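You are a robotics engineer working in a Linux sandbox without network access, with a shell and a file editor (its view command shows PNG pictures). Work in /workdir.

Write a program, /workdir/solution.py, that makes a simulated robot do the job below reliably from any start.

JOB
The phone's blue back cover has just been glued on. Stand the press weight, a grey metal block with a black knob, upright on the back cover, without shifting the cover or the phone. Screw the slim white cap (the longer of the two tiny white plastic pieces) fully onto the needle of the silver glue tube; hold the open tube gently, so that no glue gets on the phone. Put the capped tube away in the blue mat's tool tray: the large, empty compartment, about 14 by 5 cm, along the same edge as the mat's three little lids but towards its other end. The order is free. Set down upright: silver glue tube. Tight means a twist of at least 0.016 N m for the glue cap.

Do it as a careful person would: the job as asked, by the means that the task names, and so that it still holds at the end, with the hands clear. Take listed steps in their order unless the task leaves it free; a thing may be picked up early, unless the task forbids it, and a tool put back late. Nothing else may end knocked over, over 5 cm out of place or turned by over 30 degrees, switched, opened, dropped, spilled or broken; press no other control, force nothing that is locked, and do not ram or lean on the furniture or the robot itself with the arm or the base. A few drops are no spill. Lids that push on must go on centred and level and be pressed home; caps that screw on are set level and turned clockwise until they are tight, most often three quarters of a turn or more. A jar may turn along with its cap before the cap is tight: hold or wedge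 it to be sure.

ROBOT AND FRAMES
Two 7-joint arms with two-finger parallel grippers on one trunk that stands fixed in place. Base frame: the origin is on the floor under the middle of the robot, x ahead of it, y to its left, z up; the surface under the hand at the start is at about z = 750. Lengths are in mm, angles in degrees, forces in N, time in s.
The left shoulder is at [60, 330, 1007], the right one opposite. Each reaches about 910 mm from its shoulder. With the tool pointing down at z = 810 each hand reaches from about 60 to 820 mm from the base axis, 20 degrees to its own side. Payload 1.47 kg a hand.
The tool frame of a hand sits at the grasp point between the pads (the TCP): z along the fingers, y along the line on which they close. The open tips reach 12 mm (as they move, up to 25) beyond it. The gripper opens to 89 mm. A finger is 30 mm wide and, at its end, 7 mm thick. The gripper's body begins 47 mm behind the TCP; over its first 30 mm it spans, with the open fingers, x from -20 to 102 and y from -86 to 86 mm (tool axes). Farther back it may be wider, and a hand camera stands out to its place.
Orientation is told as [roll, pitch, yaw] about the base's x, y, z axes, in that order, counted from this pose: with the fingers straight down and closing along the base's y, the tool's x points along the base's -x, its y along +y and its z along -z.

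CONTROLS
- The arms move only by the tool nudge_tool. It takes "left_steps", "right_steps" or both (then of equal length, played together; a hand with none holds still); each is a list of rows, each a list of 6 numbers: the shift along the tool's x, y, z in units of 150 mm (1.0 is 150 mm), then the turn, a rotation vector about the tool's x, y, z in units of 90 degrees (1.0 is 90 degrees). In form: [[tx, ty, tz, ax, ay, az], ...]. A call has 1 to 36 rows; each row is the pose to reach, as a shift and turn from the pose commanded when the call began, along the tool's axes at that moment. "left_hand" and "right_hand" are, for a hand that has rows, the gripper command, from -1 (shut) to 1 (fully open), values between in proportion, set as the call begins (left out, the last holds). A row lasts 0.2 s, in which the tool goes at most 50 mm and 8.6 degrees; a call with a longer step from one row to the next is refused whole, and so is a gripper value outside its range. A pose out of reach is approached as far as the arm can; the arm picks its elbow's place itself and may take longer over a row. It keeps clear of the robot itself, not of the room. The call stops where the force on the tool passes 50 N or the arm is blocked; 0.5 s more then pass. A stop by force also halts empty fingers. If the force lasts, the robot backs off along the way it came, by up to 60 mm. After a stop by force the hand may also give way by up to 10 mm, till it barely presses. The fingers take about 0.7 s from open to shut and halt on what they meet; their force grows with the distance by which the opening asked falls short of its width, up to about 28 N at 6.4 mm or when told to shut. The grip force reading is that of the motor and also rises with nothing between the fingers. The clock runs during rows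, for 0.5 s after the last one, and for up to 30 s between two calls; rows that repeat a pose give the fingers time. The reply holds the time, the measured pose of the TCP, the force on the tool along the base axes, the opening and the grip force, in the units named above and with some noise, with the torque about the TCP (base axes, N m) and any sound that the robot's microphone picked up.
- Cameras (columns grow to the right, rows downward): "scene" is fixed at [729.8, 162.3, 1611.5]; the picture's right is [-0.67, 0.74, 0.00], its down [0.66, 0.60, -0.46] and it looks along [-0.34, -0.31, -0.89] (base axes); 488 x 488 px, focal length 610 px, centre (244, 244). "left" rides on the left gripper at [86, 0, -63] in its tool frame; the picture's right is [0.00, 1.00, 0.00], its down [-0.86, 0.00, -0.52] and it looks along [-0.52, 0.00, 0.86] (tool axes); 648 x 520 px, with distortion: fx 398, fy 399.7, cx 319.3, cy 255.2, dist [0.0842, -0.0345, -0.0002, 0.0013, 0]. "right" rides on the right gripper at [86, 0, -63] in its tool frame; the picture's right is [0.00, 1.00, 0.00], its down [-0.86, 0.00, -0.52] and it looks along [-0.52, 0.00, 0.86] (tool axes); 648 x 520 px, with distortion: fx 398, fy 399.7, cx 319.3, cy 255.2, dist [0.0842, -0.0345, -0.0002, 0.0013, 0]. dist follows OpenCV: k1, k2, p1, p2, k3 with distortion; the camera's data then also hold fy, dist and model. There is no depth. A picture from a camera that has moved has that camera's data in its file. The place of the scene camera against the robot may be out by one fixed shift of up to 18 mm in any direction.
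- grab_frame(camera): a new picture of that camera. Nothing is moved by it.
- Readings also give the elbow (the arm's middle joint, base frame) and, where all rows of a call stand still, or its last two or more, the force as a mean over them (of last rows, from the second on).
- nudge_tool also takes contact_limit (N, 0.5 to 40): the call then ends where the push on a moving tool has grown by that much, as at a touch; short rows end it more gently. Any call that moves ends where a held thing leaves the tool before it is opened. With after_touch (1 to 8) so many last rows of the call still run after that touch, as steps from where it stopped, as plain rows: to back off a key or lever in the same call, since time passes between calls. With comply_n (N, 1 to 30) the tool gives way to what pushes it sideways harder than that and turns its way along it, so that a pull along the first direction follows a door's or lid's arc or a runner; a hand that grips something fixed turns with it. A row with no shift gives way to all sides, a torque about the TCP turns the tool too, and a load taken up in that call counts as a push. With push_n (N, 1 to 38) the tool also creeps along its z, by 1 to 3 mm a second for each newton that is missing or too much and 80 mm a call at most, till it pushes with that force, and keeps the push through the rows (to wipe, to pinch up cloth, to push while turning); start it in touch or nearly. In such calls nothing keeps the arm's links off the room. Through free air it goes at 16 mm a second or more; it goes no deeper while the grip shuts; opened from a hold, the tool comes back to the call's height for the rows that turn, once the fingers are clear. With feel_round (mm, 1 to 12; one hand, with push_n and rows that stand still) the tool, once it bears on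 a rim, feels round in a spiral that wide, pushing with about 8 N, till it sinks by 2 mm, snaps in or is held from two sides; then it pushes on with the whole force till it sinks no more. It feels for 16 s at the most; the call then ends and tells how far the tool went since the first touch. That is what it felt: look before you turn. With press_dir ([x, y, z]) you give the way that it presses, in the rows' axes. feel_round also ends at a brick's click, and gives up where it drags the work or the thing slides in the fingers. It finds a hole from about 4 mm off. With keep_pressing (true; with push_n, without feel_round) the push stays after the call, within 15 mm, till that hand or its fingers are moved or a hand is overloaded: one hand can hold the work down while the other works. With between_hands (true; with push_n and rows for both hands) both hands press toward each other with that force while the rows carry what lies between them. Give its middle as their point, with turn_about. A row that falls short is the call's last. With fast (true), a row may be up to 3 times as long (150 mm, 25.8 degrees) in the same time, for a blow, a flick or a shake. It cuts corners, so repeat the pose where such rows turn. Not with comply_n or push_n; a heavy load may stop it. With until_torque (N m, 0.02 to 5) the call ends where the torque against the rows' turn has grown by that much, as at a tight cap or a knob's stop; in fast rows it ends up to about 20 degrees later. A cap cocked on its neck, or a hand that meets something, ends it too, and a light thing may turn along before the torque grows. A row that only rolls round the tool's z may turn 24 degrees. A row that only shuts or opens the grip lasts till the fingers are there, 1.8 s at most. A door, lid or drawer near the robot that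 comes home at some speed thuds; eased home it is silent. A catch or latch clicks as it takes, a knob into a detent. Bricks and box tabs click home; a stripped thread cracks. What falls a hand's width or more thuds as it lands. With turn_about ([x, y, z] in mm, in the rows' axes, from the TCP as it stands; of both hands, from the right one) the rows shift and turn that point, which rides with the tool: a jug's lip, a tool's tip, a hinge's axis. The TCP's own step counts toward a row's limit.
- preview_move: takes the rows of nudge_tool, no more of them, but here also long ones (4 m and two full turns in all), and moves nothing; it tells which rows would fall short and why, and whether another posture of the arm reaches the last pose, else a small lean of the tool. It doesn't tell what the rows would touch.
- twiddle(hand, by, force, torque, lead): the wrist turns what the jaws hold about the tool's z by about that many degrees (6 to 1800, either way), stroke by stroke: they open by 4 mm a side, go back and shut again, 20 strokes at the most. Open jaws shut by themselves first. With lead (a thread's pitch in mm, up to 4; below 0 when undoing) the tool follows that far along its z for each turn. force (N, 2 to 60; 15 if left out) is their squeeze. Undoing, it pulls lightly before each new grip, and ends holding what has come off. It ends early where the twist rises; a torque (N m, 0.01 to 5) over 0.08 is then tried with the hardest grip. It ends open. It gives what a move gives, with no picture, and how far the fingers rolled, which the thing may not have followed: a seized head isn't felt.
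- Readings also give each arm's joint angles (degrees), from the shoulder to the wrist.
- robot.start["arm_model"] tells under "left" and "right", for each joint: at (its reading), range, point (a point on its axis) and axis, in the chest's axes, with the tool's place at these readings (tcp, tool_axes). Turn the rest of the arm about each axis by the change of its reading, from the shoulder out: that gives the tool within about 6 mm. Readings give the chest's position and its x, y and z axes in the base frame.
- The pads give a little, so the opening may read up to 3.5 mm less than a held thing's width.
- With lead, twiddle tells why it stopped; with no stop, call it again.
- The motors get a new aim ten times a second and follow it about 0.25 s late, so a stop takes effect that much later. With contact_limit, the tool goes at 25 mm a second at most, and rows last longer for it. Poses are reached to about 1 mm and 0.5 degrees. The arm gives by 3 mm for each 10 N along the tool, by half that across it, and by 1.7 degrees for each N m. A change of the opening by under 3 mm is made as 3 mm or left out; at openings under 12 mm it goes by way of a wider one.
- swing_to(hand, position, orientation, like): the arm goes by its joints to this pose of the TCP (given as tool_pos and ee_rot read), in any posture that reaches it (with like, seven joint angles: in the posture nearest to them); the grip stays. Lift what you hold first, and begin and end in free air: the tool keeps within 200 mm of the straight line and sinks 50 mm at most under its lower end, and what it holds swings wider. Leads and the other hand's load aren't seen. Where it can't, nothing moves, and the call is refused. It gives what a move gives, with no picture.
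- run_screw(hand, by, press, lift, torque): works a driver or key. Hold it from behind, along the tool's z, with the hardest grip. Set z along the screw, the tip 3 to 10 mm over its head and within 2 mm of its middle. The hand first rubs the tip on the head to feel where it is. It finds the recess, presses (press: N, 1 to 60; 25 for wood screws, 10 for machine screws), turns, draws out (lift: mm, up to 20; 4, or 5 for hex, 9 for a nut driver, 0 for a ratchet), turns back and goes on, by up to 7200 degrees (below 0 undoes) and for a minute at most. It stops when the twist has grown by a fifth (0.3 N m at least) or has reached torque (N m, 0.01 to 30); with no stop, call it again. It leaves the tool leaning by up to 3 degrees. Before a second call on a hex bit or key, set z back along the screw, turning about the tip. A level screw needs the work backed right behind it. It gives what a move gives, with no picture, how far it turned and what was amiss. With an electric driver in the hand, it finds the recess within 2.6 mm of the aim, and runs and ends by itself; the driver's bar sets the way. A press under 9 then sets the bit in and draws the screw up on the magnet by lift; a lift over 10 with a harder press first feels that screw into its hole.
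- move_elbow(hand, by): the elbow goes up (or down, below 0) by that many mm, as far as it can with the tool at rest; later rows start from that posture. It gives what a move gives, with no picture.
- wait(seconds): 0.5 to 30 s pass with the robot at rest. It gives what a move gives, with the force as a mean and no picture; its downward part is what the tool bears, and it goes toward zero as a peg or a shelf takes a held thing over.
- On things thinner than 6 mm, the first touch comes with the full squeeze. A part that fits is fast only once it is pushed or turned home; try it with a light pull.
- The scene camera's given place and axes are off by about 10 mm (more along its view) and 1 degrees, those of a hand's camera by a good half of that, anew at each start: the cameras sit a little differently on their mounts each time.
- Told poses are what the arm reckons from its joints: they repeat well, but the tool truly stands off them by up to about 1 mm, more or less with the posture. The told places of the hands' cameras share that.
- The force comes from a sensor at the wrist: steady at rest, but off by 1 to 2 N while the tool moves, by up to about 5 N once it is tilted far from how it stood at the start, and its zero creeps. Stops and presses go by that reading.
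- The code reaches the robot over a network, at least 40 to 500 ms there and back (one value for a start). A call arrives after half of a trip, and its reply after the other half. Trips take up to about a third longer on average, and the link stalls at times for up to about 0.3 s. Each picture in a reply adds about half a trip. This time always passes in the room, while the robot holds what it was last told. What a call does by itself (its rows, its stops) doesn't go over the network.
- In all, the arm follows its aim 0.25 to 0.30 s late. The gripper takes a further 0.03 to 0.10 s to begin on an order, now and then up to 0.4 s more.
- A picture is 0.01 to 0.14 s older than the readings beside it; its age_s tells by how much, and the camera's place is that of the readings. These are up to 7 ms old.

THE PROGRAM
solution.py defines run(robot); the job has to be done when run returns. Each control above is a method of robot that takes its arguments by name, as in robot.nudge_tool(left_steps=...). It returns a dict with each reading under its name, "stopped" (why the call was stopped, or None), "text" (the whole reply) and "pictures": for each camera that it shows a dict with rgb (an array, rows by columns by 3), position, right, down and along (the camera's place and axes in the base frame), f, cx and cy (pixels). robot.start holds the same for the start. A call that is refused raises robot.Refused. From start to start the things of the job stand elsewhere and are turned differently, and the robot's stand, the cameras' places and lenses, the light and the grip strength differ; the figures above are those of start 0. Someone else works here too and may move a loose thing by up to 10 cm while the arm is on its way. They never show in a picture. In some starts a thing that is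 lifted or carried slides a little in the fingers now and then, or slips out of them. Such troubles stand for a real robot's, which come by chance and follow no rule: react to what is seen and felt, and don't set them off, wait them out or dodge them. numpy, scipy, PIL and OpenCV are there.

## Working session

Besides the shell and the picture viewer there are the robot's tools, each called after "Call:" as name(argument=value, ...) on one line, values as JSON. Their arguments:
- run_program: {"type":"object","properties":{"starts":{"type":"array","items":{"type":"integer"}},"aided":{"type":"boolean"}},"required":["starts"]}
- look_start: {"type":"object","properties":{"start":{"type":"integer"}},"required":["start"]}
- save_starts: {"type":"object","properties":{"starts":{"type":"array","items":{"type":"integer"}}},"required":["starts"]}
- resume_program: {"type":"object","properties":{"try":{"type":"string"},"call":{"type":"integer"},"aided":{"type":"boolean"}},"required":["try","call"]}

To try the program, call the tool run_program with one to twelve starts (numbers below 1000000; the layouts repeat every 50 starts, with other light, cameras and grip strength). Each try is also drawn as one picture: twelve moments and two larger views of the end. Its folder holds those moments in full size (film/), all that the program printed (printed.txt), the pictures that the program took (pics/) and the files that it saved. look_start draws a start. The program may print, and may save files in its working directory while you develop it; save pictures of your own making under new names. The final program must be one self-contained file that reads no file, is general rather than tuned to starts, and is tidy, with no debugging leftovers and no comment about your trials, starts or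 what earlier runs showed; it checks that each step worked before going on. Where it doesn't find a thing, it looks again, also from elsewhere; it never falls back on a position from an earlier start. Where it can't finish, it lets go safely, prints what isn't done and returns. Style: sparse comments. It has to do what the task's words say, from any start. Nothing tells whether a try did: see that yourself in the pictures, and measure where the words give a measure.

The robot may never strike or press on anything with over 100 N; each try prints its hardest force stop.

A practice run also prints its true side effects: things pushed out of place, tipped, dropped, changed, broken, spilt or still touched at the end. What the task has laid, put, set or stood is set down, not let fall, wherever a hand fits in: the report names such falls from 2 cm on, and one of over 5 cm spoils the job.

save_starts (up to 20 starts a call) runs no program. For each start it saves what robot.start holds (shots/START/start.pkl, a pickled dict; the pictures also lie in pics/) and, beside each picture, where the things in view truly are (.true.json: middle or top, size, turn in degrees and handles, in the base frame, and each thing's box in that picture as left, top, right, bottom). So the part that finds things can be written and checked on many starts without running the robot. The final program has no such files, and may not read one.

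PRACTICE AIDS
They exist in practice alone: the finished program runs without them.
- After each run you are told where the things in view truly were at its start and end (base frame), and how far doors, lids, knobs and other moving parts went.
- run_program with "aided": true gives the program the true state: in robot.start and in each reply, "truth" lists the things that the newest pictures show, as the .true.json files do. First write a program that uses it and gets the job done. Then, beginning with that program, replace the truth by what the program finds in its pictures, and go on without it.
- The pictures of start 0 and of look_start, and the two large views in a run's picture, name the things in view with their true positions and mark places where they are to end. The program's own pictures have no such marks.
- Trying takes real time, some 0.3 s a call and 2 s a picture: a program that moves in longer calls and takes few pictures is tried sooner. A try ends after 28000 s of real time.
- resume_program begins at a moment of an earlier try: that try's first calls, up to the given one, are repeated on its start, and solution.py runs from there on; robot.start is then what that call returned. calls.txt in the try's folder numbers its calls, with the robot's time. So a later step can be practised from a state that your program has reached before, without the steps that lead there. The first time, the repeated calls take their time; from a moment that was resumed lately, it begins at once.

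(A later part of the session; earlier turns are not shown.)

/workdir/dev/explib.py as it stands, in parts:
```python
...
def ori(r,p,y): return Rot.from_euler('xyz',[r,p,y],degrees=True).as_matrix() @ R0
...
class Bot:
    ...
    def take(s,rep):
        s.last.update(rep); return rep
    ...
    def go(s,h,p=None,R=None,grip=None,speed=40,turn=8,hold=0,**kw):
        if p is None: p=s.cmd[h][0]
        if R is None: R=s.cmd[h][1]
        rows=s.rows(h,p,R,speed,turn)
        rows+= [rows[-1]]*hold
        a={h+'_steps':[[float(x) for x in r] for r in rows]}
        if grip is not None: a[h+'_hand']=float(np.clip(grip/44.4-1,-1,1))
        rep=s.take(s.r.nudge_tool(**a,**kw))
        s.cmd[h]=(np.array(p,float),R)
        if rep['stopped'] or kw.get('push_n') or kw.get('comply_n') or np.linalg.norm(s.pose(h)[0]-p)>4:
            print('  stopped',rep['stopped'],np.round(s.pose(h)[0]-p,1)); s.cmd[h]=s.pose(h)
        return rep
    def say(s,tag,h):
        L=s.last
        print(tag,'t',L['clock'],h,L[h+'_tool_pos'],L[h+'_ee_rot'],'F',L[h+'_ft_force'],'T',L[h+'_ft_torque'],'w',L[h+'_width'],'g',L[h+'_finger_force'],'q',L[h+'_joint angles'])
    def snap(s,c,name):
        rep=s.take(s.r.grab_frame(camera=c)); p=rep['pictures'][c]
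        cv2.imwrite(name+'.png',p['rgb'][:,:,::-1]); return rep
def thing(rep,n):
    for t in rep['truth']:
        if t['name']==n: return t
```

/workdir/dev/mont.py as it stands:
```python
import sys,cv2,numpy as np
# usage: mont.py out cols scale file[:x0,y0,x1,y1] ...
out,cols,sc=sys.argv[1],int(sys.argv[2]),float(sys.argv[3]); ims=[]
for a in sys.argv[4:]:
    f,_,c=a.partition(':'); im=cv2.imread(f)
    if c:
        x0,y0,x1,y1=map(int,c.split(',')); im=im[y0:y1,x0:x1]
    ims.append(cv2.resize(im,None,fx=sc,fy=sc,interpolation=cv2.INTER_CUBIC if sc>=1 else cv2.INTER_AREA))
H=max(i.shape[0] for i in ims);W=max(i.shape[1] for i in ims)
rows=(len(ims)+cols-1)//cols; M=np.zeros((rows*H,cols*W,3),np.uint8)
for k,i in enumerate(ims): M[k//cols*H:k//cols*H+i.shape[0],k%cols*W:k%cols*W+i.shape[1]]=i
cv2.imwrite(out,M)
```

View /workdir/pics/m.png

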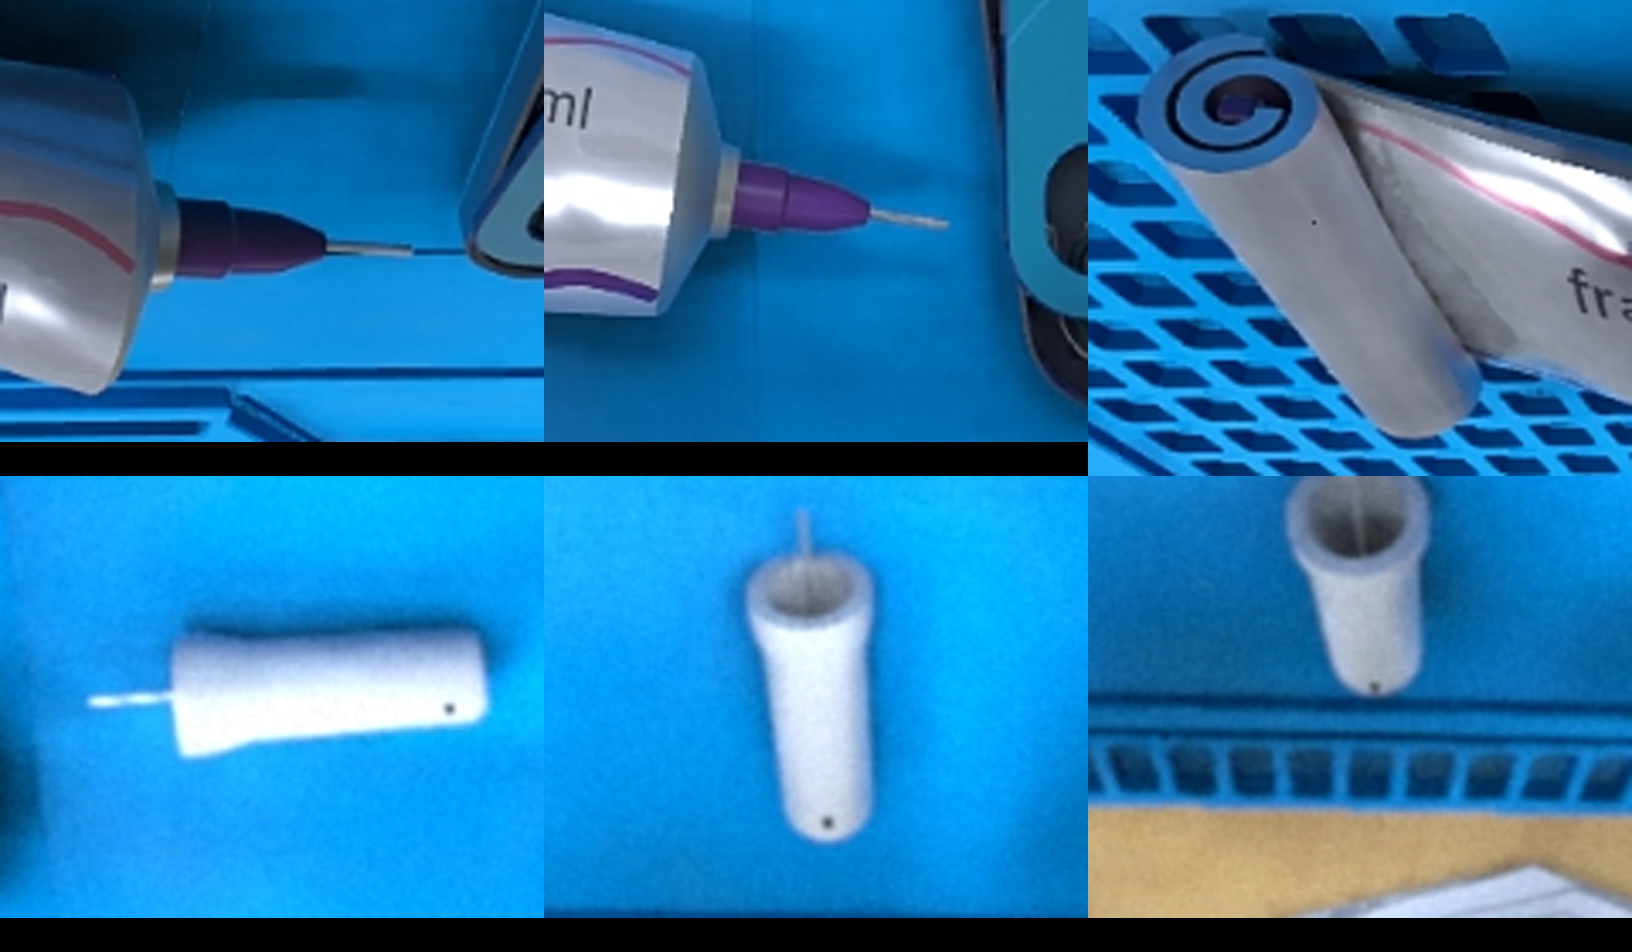

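View /workdir/runs/004_start0/film.png

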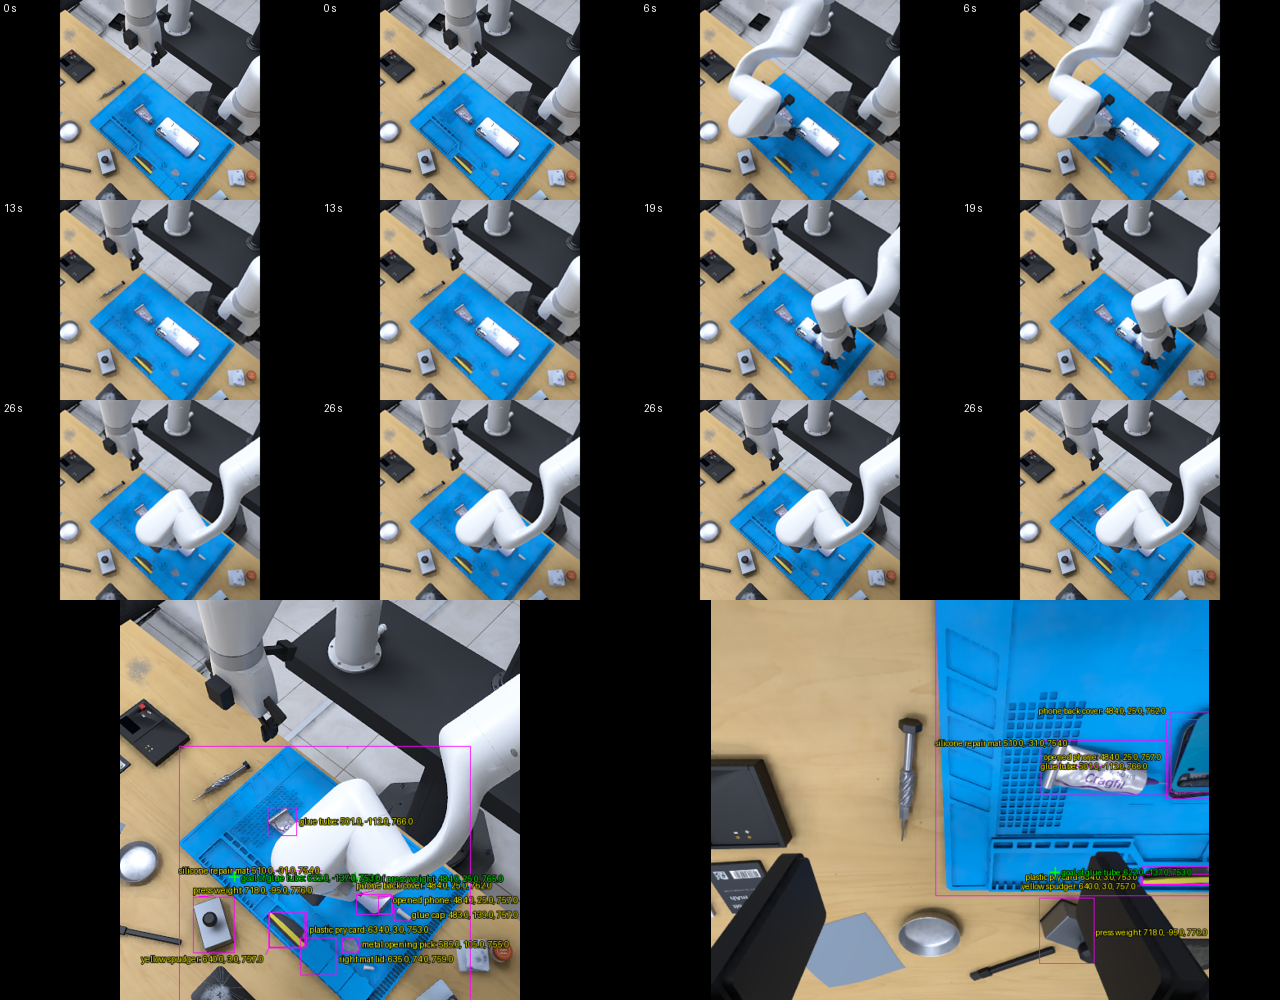

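```bash
cd /workdir; cat > dev/e2.py <<'E'
def tr(rep,n):
    t=thing(rep,n); 
    return None if t is None else {k:v for k,v in t.items() if k not in('name','size','box')}
def run(robot):
    b=Bot(robot)
    for w,lean in [(0,0),(0,15),(0,30),(0,45),(14,0),(14,30),(40,0),(40,30)]:
        b.go('left',[410,80,800],ori(0,lean,90),grip=w)
        b.go('left',[410,80,787])
        b.go('left',[410,80,760],speed=1.5,contact_limit=1.5)
        b.take(robot.wait(seconds=0.5))
        L=b.last; print('probe',w,lean,L['left_tool_pos'],L['left_ft_force'],L['left_width'])
        b.go('left',[410,80,800])
    b.go('left',[450,250,950],ori(0,0,0))
    n=np.array([np.cos(np.radians(81)),np.sin(np.radians(81)),0]); c=np.array([501,-112,766.])
    R=ori(0,30,-99)
    P=c+n*15+np.array([0,0,3])-R[:,2]*14
    b.go('right',P+[0,0,60],R,grip=50); b.say('above','right')
    b.go('right',P,speed=10); b.say('at','right'); b.snap('right','a0')
    for w in (36,33,30,27,24,21,18):
        rep=b.go('right',grip=w,hold=5); b.say('w%d'%w,'right'); print(tr(rep,'glue tube'))
        b.take(robot.wait(seconds=2)); b.snap('right','b%d'%(99-w))
    print(b.last['text'][-400:])
E
cat dev/explib.py dev/e2.py > solution.py
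```

```text
(no output)
```

Call:
run_program(starts=[0], aided=true)

```text
start 0: the program ran to its end; ended at 89 s after 65 calls; force stops 0; side effects: glue tube broken; glue tube is still touched; picture: runs/005_start0/film.png
truly, at the start (base frame, mm): press weight middle [718.0, -95.0, 776.0], turned 63.0 degrees; phone back cover middle [484.0, 25.0, 762.0], turned -90.0 degrees; glue tube middle [501.0, -112.0, 766.0], turned 171.0 degrees; mat tool tray top [622.0, -137.0, 753.0], turned -90.0 degrees; glue cap middle [483.0, 139.0, 757.0], turned -175.0 degrees; paste jar lid middle [423.0, 300.0, 769.0], turned -90.0 degrees; stained wipe middle [458.0, 271.0, 754.0], its own corners [[463.0, 239.0, 750.0], [457.0, 232.0, 751.0], [450.0, 239.0, 752.0], [450.0, 248.0, 753.0]], 31% lying open; solder paste jar middle [423.0, 300.0, 760.0], turned -90.0 degrees; holder thumb screw middle [546.0, 282.0, 772.0], turned to 0.0 degrees (shut 0.0, open 360.0); opened phone middle [484.0, 25.0, 757.0], turned -83.0 degrees; screwdriver swivel cap middle [455.0, -286.0, 759.0], turned to 0.0 degrees (shut 0.0, open 360.0); dispensing tip middle [593.0, 151.0, 756.0], turned -144.0 degrees; holder backstop middle [546.0, 282.0, 760.0], slid to 0.0 (shut 0.0, open 20.0); metal opening pick middle [585.0, 105.0, 755.0], turned -90.0 degrees; sensor ribbon middle [462.0, -18.0, 762.0]; precision screwdriver middle [520.0, -297.0, 757.0], turned 81.0 degrees
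truly, at the end (base frame, mm): press weight middle [718.0, -95.0, 776.0], turned 63.0 degrees; phone back cover middle [484.0, 25.0, 762.0], turned -90.0 degrees; glue tube middle [503.0, -112.0, 766.0], turned 170.0 degrees; mat tool tray top [623.0, -137.0, 753.0], turned -90.0 degrees; silicone repair mat middle [510.0, -31.0, 754.0], turned -90.0 degrees; sensor ribbon middle [462.0, -18.0, 762.0]; opened phone middle [484.0, 25.0, 757.0], turned -83.0 degrees; plastic pry card middle [634.0, 3.0, 753.0], turned -90.0 degrees; yellow spudger middle [640.0, 3.0, 757.0], turned -90.0 degrees; paste jar lid middle [423.0, 300.0, 769.0], turned -90.0 degrees; precision screwdriver middle [520.0, -297.0, 757.0], turned 81.0 degrees; stained wipe middle [458.0, 271.0, 754.0], its own corners [[463.0, 239.0, 750.0], [457.0, 232.0, 751.0], [450.0, 239.0, 752.0], [450.0, 248.0, 753.0]], 31% lying open; solder paste jar middle [423.0, 300.0, 760.0], turned -90.0 degrees; holder thumb screw middle [546.0, 282.0, 772.0], turned to 0.0 degrees (shut 0.0, open 360.0); holder backstop middle [546.0, 282.0, 760.0], slid to 0.0 (shut 0.0, open 20.0); right mat lid middle [635.0, 74.0, 759.0], turned to -0.0 degrees (shut 0.0, open 150.0)
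truly, parts that move: holder thumb screw turns from 0 (shut) to 360 (open) degrees: 0 at the start, 0 to 0 on the way, 0 at the end; screwdriver swivel cap turns from 0 (shut) to 360 (open) degrees: 0 at the start, 0 to 0 on the way, 0 at the end; holder backstop slides from 0 (shut) to 20 (open) mm: 0 at the start, 0 to 0 on the way, 0 at the end; right mat lid turns from 0 (shut) to 150 (open) degrees: -0 at the start, -0 to -0 on the way, -0 at the end; middle mat lid turns from 0 (shut) to 150 (open) degrees: -0 at the start, -0 to -0 on the way, -0 at the end; left mat lid turns from 0 (shut) to 150 (open) degrees: -0 at the start, -0 to -0 on the way, -0 at the end; sprung holder jaw slides from 0 (shut) to 24 (open) mm: -0 at the start, -0 to -0 on the way, -0 at the end; holder side jaw slides from 0 (shut) to 16 (open) mm: 0 at the start, 0 to 0 on the way, 0 at the end
ow lies on the row's line, as far along as the tool got [ 0.1  0.3 22.2]
probe 40 0 [410.1, 80.2, 782.3] [-0.3, 0.3, 0.3] 40.0
  stopped stopped in row 6 (left hand): the force on the tool changed by as much as was asked; the commanded pose now lies on the row's line, as far along as the tool got [-0.4 -0.2 21.1]
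probe 40 30 [409.6, 79.8, 781.1] [0.0, 0.5, -0.1] 40.0
above t 55.0 right [502.2, -104.5, 840.8] [-0.1, 30.1, -99.1] F [0.0, -0.1, 0.0] T [0.03, 0.0, 0.0] w 50.0 g 0.0 q [75.7, 19.7, -58.8, 129.7, 68.2, 46.7, -112.9]
at t 57.0 right [502.4, -104.2, 781.2] [-0.1, 30.2, -99.1] F [-0.3, -0.2, 0.2] T [0.02, -0.03, -0.02] w 50.0 g 0.0 q [69.2, 29.8, -51.6, 128.4, 80.9, 48.2, -122.9]
w36 t 59.2 right [502.2, -104.1, 781.3] [-0.1, 30.2, -99.1] F [-0.3, -0.2, 0.1] T [0.02, -0.03, -0.02] w 36.0 g 0.1 q [69.2, 29.8, -51.7, 128.4, 80.9, 48.2, -122.9]
{'centre': [501.0, -112.0, 766.0], 'yaw': 171.0, 'tilt': 90, 'foot_top_z': [753.0, 780.0]}
w33 t 63.7 right [502.2, -104.1, 781.3] [-0.1, 30.2, -99.1] F [-0.3, 0.0, 0.1] T [0.01, -0.01, -0.01] w 32.8 g 0.4 q [69.2, 29.8, -51.7, 128.4, 80.9, 48.2, -122.8]
{'centre': [502.0, -112.0, 766.0], 'yaw': 171.0, 'tilt': 90, 'foot_top_z': [753.0, 780.0]}
w30 t 68.2 right [502.2, -104.2, 781.3] [-0.2, 30.2, -99.1] F [-0.5, -0.2, 0.3] T [-0.01, -0.03, -0.02] w 31.6 g 2.7 q [69.2, 29.8, -51.7, 128.4, 80.9, 48.2, -122.8]
{'centre': [502.0, -112.0, 766.0], 'yaw': 170.0, 'tilt': 90, 'foot_top_z': [753.0, 780.0]}
w27 t 72.9 right [502.2, -104.2, 781.4] [-0.2, 30.2, -99.1] F [-0.3, -0.3, 0.3] T [-0.01, -0.02, -0.01] w 30.8 g 13.2 q [69.2, 29.7, -51.7, 128.4, 80.9, 48.2, -122.8]
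{'centre': [502.0, -112.0, 766.0], 'yaw': 170.0, 'tilt': 90, 'foot_top_z': [753.0, 780.0]}
w24 t 77.6 right [502.2, -104.3, 781.4] [-0.2, 30.2, -99.1] F [-0.5, -0.5, 0.4] T [0.0, -0.03, -0.02] w 29.2 g 15.7 q [69.2, 29.7, -51.7, 128.4, 80.9, 48.2, -122.8]
{'centre': [502.0, -112.0, 766.0], 'yaw': 170.0, 'tilt': 90, 'foot_top_z': [753.0, 780.0]}
w21 t 82.1 right [502.3, -104.3, 781.4] [-0.2, 30.2, -99.2] F [-1.1, -0.2, 2.8] T [-0.02, -0.01, -0.04] w 26.8 g 16.3 q [69.2, 29.8, -51.7, 128.4, 80.9, 48.2, -122.7]
{'centre': [502.0, -112.0, 766.0], 'yaw': 170.0, 'tilt': 90, 'foot_top_z': [753.0, 780.0]}
w18 t 86.6 right [502.5, -104.4, 781.4] [-0.2, 30.2, -99.2] F [-1.2, -0.3, 2.9] T [-0.03, -0.03, -0.06] w 25.2 g 23.4 q [69.1, 29.8, -51.7, 128.4, 80.9, 48.2, -122.7]
{'centre': [502.0, -112.0, 766.0], 'yaw': 170.0, 'tilt': 90, 'foot_top_z': [753.0, 780.0]}
taken
```

```bash
cd /workdir/runs/005_start0; grep probe printed.txt; python3 ../../dev/mont.py ../../pics/m.png 4 1.5 $(for f in a0 b63 b66 b69 b72 b75 b78 b81; do echo $f.png:170,80,470,440; done)
```

```text
probe 0 0 [410.0, 80.1, 777.1] [0.0, 0.1, 0.2] 0.0
probe 0 15 [409.6, 79.9, 780.2] [0.1, 0.2, 0.2] 0.0
probe 0 30 [410.0, 79.8, 781.3] [-0.3, 0.2, 0.2] 0.0
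probe 0 45 [409.9, 79.7, 780.6] [-0.1, 0.1, 0.4] 0.0
probe 14 0 [409.8, 80.7, 777.8] [-0.3, 0.1, 0.4] 14.0
probe 14 30 [410.3, 79.6, 782.1] [-0.3, 0.1, 0.3] 14.0
probe 40 0 [410.1, 80.2, 782.3] [-0.3, 0.3, 0.3] 40.0
probe 40 30 [409.6, 79.8, 781.1] [0.0, 0.5, -0.1] 40.0
```

View /workdir/pics/m.png

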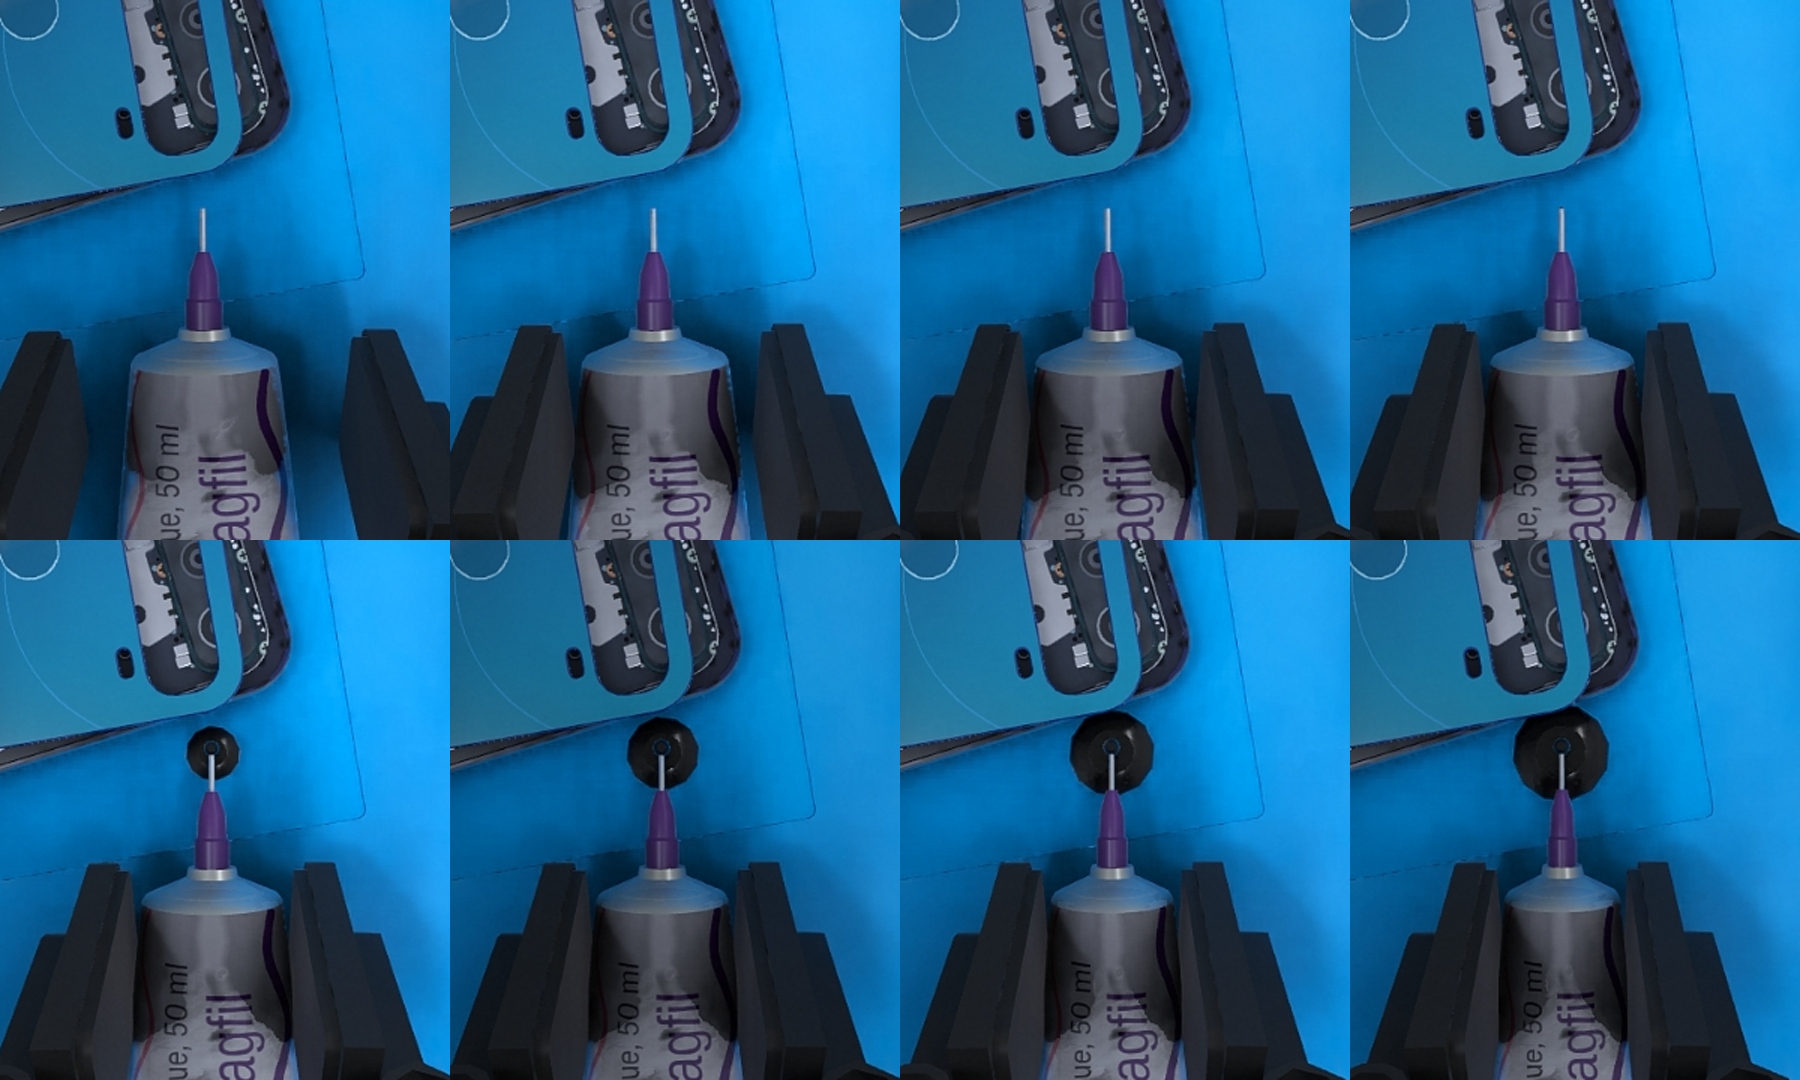

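```bash
cd /workdir; cat >> dev/explib.py <<'E'
def tr(rep,n):
    t=thing(rep,n)
    return None if t is None else {k:v for k,v in t.items() if k not in('name','size','box')}
def gentle(b,h,w0,target=7):
    w=w0
    while True:
        b.go(h,grip=w,hold=3); L=b.last; print('   cmd',w,L[h+'_width'],L[h+'_finger_force'])
        if L[h+'_width']-w>0.5: break
        w-=3
    w=L[h+'_width']-2.4
    b.go(h,grip=w+6,hold=2); b.go(h,grip=w,hold=4); L=b.last; print('   cmd',w,L[h+'_width'],L[h+'_finger_force'])
    return w
E
cat > dev/e3.py <<'E'
def run(robot):
    b=Bot(robot)
    b.go('left',[560,200,830],ori(0,-45,90))
    n=np.array([np.cos(np.radians(81)),np.sin(np.radians(81)),0]); c=np.array([501,-112,766.])
    R=ori(0,-20,-99)
    P=c+n*15; P[2]=782
    b.go('right',P+[0,0,60],R,grip=50); b.say('above','right')
    b.go('right',P,speed=10); b.say('at','right'); b.snap('right','a0')
    w=gentle(b,'right',36)
    b.take(robot.wait(seconds=1)); b.say('before','right')
    b.go('right',P+[0,0,30],speed=10); b.take(robot.wait(seconds=1)); b.say('lifted','right'); print(tr(b.snap('right','a1'),'glue tube'))
    R2=ori(0,70,-99)
    Q=np.array([430,-130,860.])
    b.go('right',Q,R2,turn=5); b.say('turned','right'); print(tr(b.snap('right','a2'),'glue tube'))
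    b.go('left',[430,-10,800],ori(0,-35,-90+360-180+0)) if 0 else None
    b.go('right',Q-[0,0,30]); 
    b.go('right',Q-[0,0,70],speed=1.5,contact_limit=1.0); b.say('touch','right'); print(tr(b.snap('right','a3'),'glue tube'))
    b.go('right',grip=w+4,hold=4); print(tr(b.snap('right','a4'),'glue tube'))
    b.go('right',grip=60,hold=4); print(tr(b.snap('right','a5'),'glue tube'))
    b.go('right',b.cmd['right'][0]-R2[:,2]*70,speed=10); print(tr(b.snap('right','a6'),'glue tube'))
    b.take(robot.wait(seconds=3)); print(tr(b.snap('scene','a7'),'glue tube'))
E
cat dev/explib.py dev/e3.py > solution.py
```

```text
(no output)
```

Call:
run_program(starts=[0], aided=true)

```text
start 0: the program ran to its end; ended at 50 s after 33 calls; force stops 0; side effects: none; picture: runs/006_start0/film.png
truly, at the start (base frame, mm): press weight middle [718.0, -95.0, 776.0], turned 63.0 degrees; phone back cover middle [484.0, 25.0, 762.0], turned -90.0 degrees; glue tube middle [501.0, -112.0, 766.0], turned 171.0 degrees; mat tool tray top [622.0, -137.0, 753.0], turned -90.0 degrees; glue cap middle [483.0, 139.0, 757.0], turned -175.0 degrees; paste jar lid middle [423.0, 300.0, 769.0], turned -90.0 degrees; stained wipe middle [458.0, 271.0, 754.0], its own corners [[463.0, 239.0, 750.0], [457.0, 232.0, 751.0], [450.0, 239.0, 752.0], [450.0, 248.0, 753.0]], 31% lying open; solder paste jar middle [423.0, 300.0, 760.0], turned -90.0 degrees; holder thumb screw middle [546.0, 282.0, 772.0], turned to 0.0 degrees (shut 0.0, open 360.0); opened phone middle [484.0, 25.0, 757.0], turned -83.0 degrees; screwdriver swivel cap middle [455.0, -286.0, 759.0], turned to 0.0 degrees (shut 0.0, open 360.0); dispensing tip middle [593.0, 151.0, 756.0], turned -144.0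 degrees; holder backstop middle [546.0, 282.0, 760.0], slid to 0.0 (shut 0.0, open 20.0); metal opening pick middle [585.0, 105.0, 755.0], turned -90.0 degrees; sensor ribbon middle [462.0, -18.0, 762.0]; precision screwdriver middle [520.0, -297.0, 757.0], turned 81.0 degrees
truly, at the end (base frame, mm): press weight middle [718.0, -95.0, 776.0], turned 63.0 degrees; phone back cover middle [484.0, 25.0, 762.0], turned -90.0 degrees; glue tube middle [501.0, -112.0, 766.0], turned 171.0 degrees; mat tool tray top [622.0, -137.0, 753.0], turned -90.0 degrees; dispensing tip middle [593.0, 151.0, 756.0], turned -144.0 degrees; holder thumb screw middle [546.0, 282.0, 772.0], turned to 0.0 degrees (shut 0.0, open 360.0); sprung holder jaw middle [592.0, 272.0, 762.0], slid to -0.0 (shut 0.0, open 24.0); holder backstop middle [546.0, 282.0, 760.0], slid to 0.0 (shut 0.0, open 20.0); left mat lid middle [635.0, 158.0, 759.0], turned to -0.0 degrees (shut 0.0, open 150.0); circuit board holder middle [589.0, 275.0, 760.0], turned -102.0 degrees; glue cap middle [483.0, 139.0, 757.0], turned -175.0 degrees; metal opening pick middle [585.0, 105.0, 755.0], turned -90.0 degrees; holder side jaw middle [643.0, 275.0, 762.0], slid to 0.0 (shut 0.0, open 16.0); middle mat lid middle [635.0, 116.0, 759.0], turned to -0.0 degrees (shut 0.0, open 150.0); precision screwdriver middle [520.0, -297.0, 757.0], turned 81.0 degrees; stained wipe middle [458.0, 271.0, 754.0], its own corners [[463.0, 239.0, 750.0], [457.0, 232.0, 751.0], [450.0, 239.0, 752.0], [450.0, 248.0, 753.0]], 31% lying open
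truly, parts that move: holder thumb screw turns from 0 (shut) to 360 (open) degrees: 0 at the start, 0 to 0 on the way, 0 at the end; screwdriver swivel cap turns from 0 (shut) to 360 (open) degrees: 0 at the start, 0 to 0 on the way, 0 at the end; holder backstop slides from 0 (shut) to 20 (open) mm: 0 at the start, 0 to 0 on the way, 0 at the end; sprung holder jaw slides from 0 (shut) to 24 (open) mm: -0 at the start, -0 to -0 on the way, -0 at the end; left mat lid turns from 0 (shut) to 150 (open) degrees: -0 at the start, -0 to -0 on the way, -0 at the end; holder side jaw slides from 0 (shut) to 16 (open) mm: 0 at the start, 0 to 0 on the way, 0 at the end; middle mat lid turns from 0 (shut) to 150 (open) degrees: -0 at the start, -0 to -0 on the way, -0 at the end; right mat lid turns from 0 (shut) to 150 (open) degrees: -0 at the start, -0 to -0 on the way, -0 at the end
  stopped None [-4.8 -4.6 10.8]
above t 6.4 right [498.5, -101.8, 852.8] [-1.3, -19.2, -92.3] F [0.2, 0.0, 0.0] T [0.0, 0.02, -0.01] w 50.0 g 0.0 q [74.5, 29.2, -46.5, 108.1, 5.9, 62.8, -61.0]
  stopped None [-5.1 -4.7 71. ]
at t 7.2 right [498.2, -101.9, 853.0] [-1.3, -19.2, -92.2] F [0.1, -0.1, 0.1] T [0.01, 0.02, 0.0] w 50.0 g 0.1 q [74.6, 29.1, -46.5, 108.2, 5.8, 62.7, -61.0]
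   cmd 36 36.0 0.0
   cmd 33 32.8 0.1
   cmd 30 30.0 0.0
   cmd 27 26.8 0.1
   cmd 24 24.0 0.0
   cmd 21 20.8 0.1
   cmd 18 18.0 0.1
   cmd 15 14.8 0.0
   cmd 12 12.0 0.0
   cmd 9 9.6 0.0
   cmd 7.199999999999999 7.2 0.1
before t 26.1 right [498.2, -101.9, 853.0] [-1.3, -19.2, -92.2] F [0.3, 0.0, 0.0] T [0.0, 0.04, -0.01] w 7.2 g 0.1 q [74.6, 29.1, -46.5, 108.1, 5.8, 62.7, -61.0]
  stopped None [-5.1 -4.7 41. ]
lifted t 28.5 right [498.2, -101.9, 853.0] [-1.3, -19.2, -92.2] F [0.1, -0.1, 0.0] T [0.02, 0.02, -0.01] w 7.2 g 0.0 q [74.6, 29.1, -46.5, 108.2, 5.8, 62.7, -61.0]
{'centre': [501.0, -112.0, 766.0], 'yaw': 171.0, 'tilt': 90, 'foot_top_z': [753.0, 780.0]}
turned t 32.8 right [430.3, -129.9, 860.2] [0.8, 70.1, -98.7] F [-0.3, -0.1, -0.1] T [0.03, -0.02, -0.05] w 7.2 g 0.0 q [50.0, 12.5, -50.8, 148.0, 93.9, 76.9, -154.3]
{'centre': [501.0, -112.0, 766.0], 'yaw': 171.0, 'tilt': 90, 'foot_top_z': [753.0, 780.0]}
touch t 39.8 right [430.3, -129.7, 789.6] [0.3, 70.2, -99.1] F [-0.4, -0.1, 0.1] T [0.0, -0.02, -0.06] w 7.2 g 0.0 q [42.8, 30.5, -42.8, 144.2, 102.5, 87.1, -163.3]
{'centre': [501.0, -112.0, 766.0], 'yaw': 171.0, 'tilt': 90, 'foot_top_z': [753.0, 780.0]}
{'centre': [501.0, -112.0, 766.0], 'yaw': 171.0, 'tilt': 90, 'foot_top_z': [753.0, 780.0]}
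{'centre': [501.0, -112.0, 766.0], 'yaw': 171.0, 'tilt': 90, 'foot_top_z': [753.0, 780.0]}
{'centre': [501.0, -112.0, 766.0], 'yaw': 171.0, 'tilt': 90, 'foot_top_z': [753.0, 780.0]}
{'centre': [501.0, -112.0, 766.0], 'yaw': 171.0, 'tilt': 90, 'foot_top_z': [753.0, 780.0]}
```

```bash
cd /workdir; sed -i "s/print('  stopped',rep\['stopped'\],np.round(s.pose(h)\[0\]-p,1))/print('  stopped',str(rep['stopped'])[:200],np.round(s.pose(h)[0]-p,1),extra(rep))/" dev/explib.py
cat >> dev/explib.py <<'E'
def extra(rep):
    return [l for l in rep['text'].split('\n') if not l.startswith(('left_','right_','clock','chest','stopped')) and 'joints allow' not in l]
E
sed -i "s/b.go('left',\[560,200,830\],ori(0,-45,90))/b.go('left',[450,300,950])/" dev/e3.py; cat dev/explib.py dev/e3.py > solution.py
```

```text
(no output)
```

Call:
run_program(starts=[0], aided=true)

```text
start 0: the program ran to its end; ended at 36 s after 26 calls; force stops 0; side effects: none; picture: runs/007_start0/film.png
truly, at the start (base frame, mm): press weight middle [718.0, -95.0, 776.0], turned 63.0 degrees; phone back cover middle [484.0, 25.0, 762.0], turned -90.0 degrees; glue tube middle [501.0, -112.0, 766.0], turned 171.0 degrees; mat tool tray top [622.0, -137.0, 753.0], turned -90.0 degrees; glue cap middle [483.0, 139.0, 757.0], turned -175.0 degrees; paste jar lid middle [423.0, 300.0, 769.0], turned -90.0 degrees; stained wipe middle [458.0, 271.0, 754.0], its own corners [[463.0, 239.0, 750.0], [457.0, 232.0, 751.0], [450.0, 239.0, 752.0], [450.0, 248.0, 753.0]], 31% lying open; solder paste jar middle [423.0, 300.0, 760.0], turned -90.0 degrees; holder thumb screw middle [546.0, 282.0, 772.0], turned to 0.0 degrees (shut 0.0, open 360.0); opened phone middle [484.0, 25.0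, 757.0], turned -83.0 degrees; screwdriver swivel cap middle [455.0, -286.0, 759.0], turned to 0.0 degrees (shut 0.0, open 360.0); dispensing tip middle [593.0, 151.0, 756.0], turned -144.0 degrees; holder backstop middle [546.0, 282.0, 760.0], slid to 0.0 (shut 0.0, open 20.0); metal opening pick middle [585.0, 105.0, 755.0], turned -90.0 degrees; sensor ribbon middle [462.0, -18.0, 762.0]; precision screwdriver middle [520.0, -297.0, 757.0], turned 81.0 degrees
truly, at the end (base frame, mm): press weight middle [718.0, -95.0, 776.0], turned 63.0 degrees; phone back cover middle [484.0, 25.0, 762.0], turned -90.0 degrees; glue tube middle [434.0, -115.0, 806.0], turned 171.0 degrees; mat tool tray top [622.0, -137.0, 753.0], turned -90.0 degrees; screwdriver swivel cap middle [455.0, -286.0, 759.0], turned to 0.0 degrees (shut 0.0, open 360.0); precision screwdriver middle [520.0, -297.0, 757.0], turned 81.0 degrees; paste jar lid middle [423.0, 300.0, 769.0], turned -90.0 degrees; solder paste jar middle [423.0, 300.0, 760.0], turned -90.0 degrees; stained wipe middle [458.0, 271.0, 754.0], its own corners [[463.0, 239.0, 750.0], [457.0, 232.0, 751.0], [450.0, 239.0, 752.0], [450.0, 248.0, 753.0]], 31% lying open; sensor ribbon middle [462.0, -18.0, 762.0]; holder thumb screw middle [546.0, 282.0, 772.0], turned to 0.0 degrees (shut 0.0, open 360.0); holder backstop middle [546.0, 282.0, 760.0], slid to 0.0 (shut 0.0, open 20.0); silicone repair mat middle [510.0, -31.0, 754.0], turned -90.0 degrees; sprung holder jaw middle [592.0, 272.0, 762.0], slid to -0.0 (shut 0.0, open 24.0); opened phone middle [484.0, 25.0, 757.0], turned -83.0 degrees; circuit board holder middle [589.0, 275.0, 760.0], turned -102.0 degrees
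truly, parts that move: holder thumb screw turns from 0 (shut) to 360 (open) degrees: 0 at the start, 0 to 0 on the way, 0 at the end; screwdriver swivel cap turns from 0 (shut) to 360 (open) degrees: 0 at the start, 0 to 0 on the way, 0 at the end; holder backstop slides from 0 (shut) to 20 (open) mm: 0 at the start, 0 to 0 on the way, 0 at the end; sprung holder jaw slides from 0 (shut) to 24 (open) mm: -0 at the start, -0 to -0 on the way, -0 at the end; stripper switch slides from 0 (shut) to 8 (open) mm: 0 at the start, 0 to 0 on the way, 0 at the end; holder side jaw slides from 0 (shut) to 16 (open) mm: 0 at the start, 0 to 0 on the way, 0 at the end
above t 4.6 right [503.4, -98.2, 841.7] [0.1, -20.2, -99.3] F [0.4, 0.1, 0.2] T [-0.01, 0.04, -0.01] w 50.0 g 0.0 q [74.5, 33.5, -47.5, 105.3, 9.2, 64.2, -56.3]
at t 6.4 right [503.0, -97.5, 781.2] [0.0, -20.2, -99.0] F [0.2, -0.1, 0.0] T [0.02, 0.02, 0.0] w 50.0 g 0.0 q [71.0, 39.1, -42.7, 107.0, 12.3, 57.0, -56.7]
   cmd 36 36.0 0.0
   cmd 33 32.8 0.0
   cmd 30 31.6 2.9
   cmd 29.200000000000003 31.2 7.0
before t 15.6 right [502.9, -97.3, 781.5] [0.0, -20.2, -99.0] F [0.2, 0.0, 0.2] T [0.02, 0.03, -0.01] w 31.2 g 7.5 q [71.1, 39.1, -42.7, 107.0, 12.3, 57.0, -56.7]
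lifted t 18.4 right [503.2, -97.4, 811.9] [0.0, -20.2, -99.0] F [0.1, 0.0, -0.6] T [0.0, 0.01, -0.01] w 31.2 g 7.0 q [73.0, 36.2, -45.4, 106.4, 11.0, 60.6, -56.7]
{'centre': [501.0, -112.0, 797.0], 'yaw': 171.0, 'tilt': 90, 'foot_top_z': [783.0, 810.0]}
turned t 22.7 right [430.1, -130.3, 860.4] [0.3, 69.6, -98.8] F [-0.7, 0.1, -0.3] T [-0.03, -0.02, -0.09] w 31.2 g 7.2 q [43.7, 10.8, -44.3, 147.8, 92.5, 74.6, -153.8]
{'centre': [434.0, -115.0, 846.0], 'yaw': 171.0, 'tilt': 0, 'foot_top_z': [793.0, 899.0]}
  stopped stopped in row 9 (right hand): the force on the tool changed by as much as was asked; the commanded pose now lies on the row's line, as far along as the tool got [ 0.  -0.4 30.5] []
touch t 25.9 right [430.0, -130.4, 820.5] [-1.0, 70.0, -100.1] F [-0.5, -0.3, 0.6] T [0.02, -0.03, -0.05] w 31.2 g 7.6 q [40.5, 21.3, -41.1, 145.8, 97.4, 80.9, -159.4]
{'centre': [434.0, -115.0, 806.0], 'yaw': 171.0, 'tilt': 0, 'foot_top_z': [753.0, 859.0]}
{'centre': [434.0, -115.0, 806.0], 'yaw': 171.0, 'tilt': 0, 'foot_top_z': [753.0, 859.0]}
{'centre': [434.0, -115.0, 806.0], 'yaw': 171.0, 'tilt': 0, 'foot_top_z': [753.0, 859.0]}
{'centre': [434.0, -115.0, 806.0], 'yaw': 171.0, 'tilt': 0, 'foot_top_z': [753.0, 859.0]}
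{'centre': [434.0, -115.0, 806.0], 'yaw': 171.0, 'tilt': 0, 'foot_top_z': [753.0, 859.0]}
```

```bash
cd /workdir/runs/007_start0; python3 ../../dev/mont.py ../../pics/m.png 3 1 a0.png a2.png a3.png a5.png a6.png a7.png; ls film
```

```text
00_0s.png
01_6s.png
02_6s.png
03_12s.png
04_18s.png
05_24s.png
06_24s.png
07_30s.png
08_36s.png
09_36s.png
10_36s.png
11_36s.png
```

View /workdir/pics/m.png

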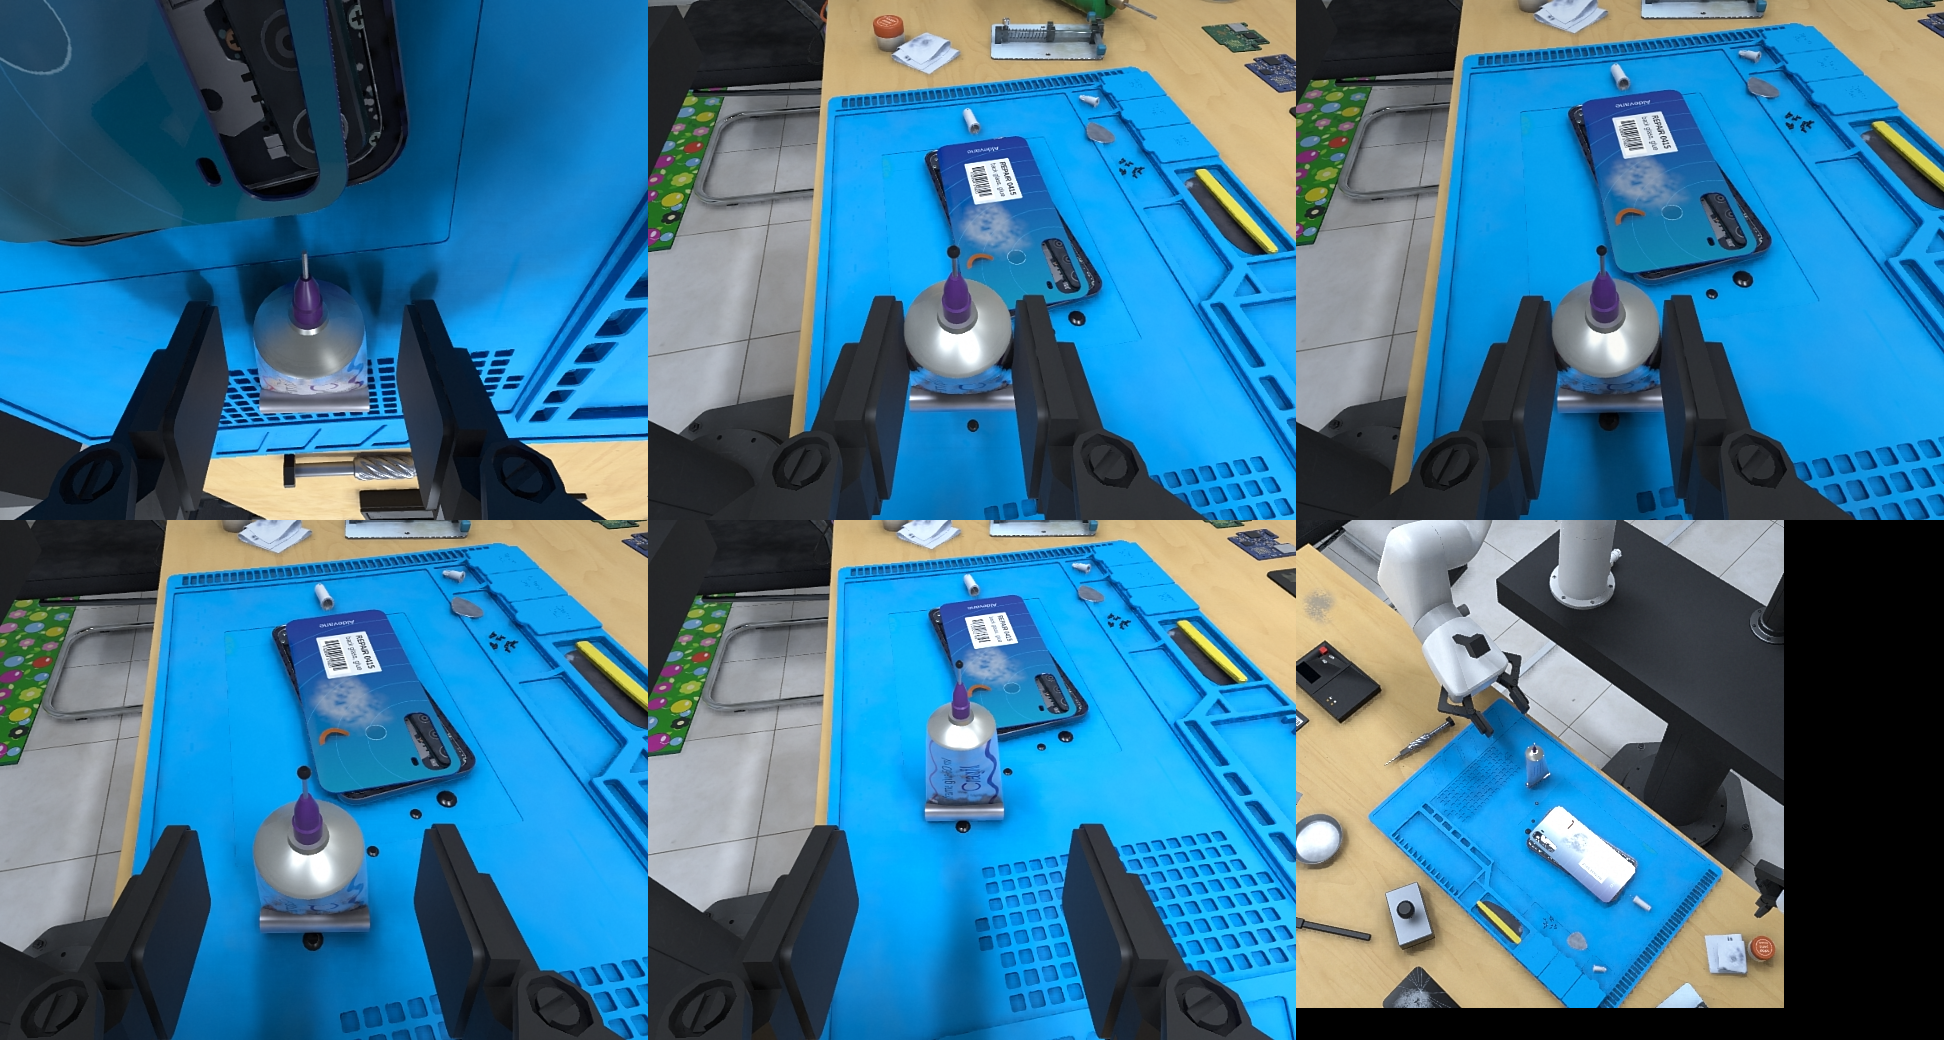

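```bash
cd /workdir; cat > dev/e4.py <<'E'
def run(robot):
    b=Bot(robot)
    b.go('left',[450,300,950])
    n=np.array([np.cos(np.radians(81)),np.sin(np.radians(81)),0]); c=np.array([501.5,-112,766.])
    R=ori(0,0,-99)
    P=c+n*20; P[2]=780
    b.go('right',P+[0,0,60],R,grip=50)
    b.go('right',P,speed=10)
    for w in (31.6,31.2,30.8,30.4,30.2,30.0,29.8,29.6,29.4,29.2):
        b.go('right',grip=38,hold=1); b.go('right',grip=w,hold=3); f0=b.last['right_finger_force']
        fs=[]
        for k in range(3):
            b.take(robot.wait(seconds=5)); fs.append(b.last['right_finger_force'])
        print('hold',w,b.last['right_width'],f0,fs); b.snap('right','b%03d'%(400-w*10))
    for rear in (25,20,15,10,5,0,-5,-10,-15,-20,-25,-30,-35,-40,-45,-50):
        P=c+n*(rear+15); P[2]=780
        b.go('right',grip=52,hold=1); b.go('right',P,speed=10)
        w=np.floor(33.3-rear*0.2)+6
        while True:
            b.go('right',grip=w,hold=2); L=b.last
            if L['right_width']-w>0.5: break
            w-=3
        print('rear',rear,'cmd',w,L['right_width'],L['right_finger_force'])
    b.go('right',grip=52,hold=1)
E
cat dev/explib.py dev/e4.py > solution.py
```

```text
(no output)
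```

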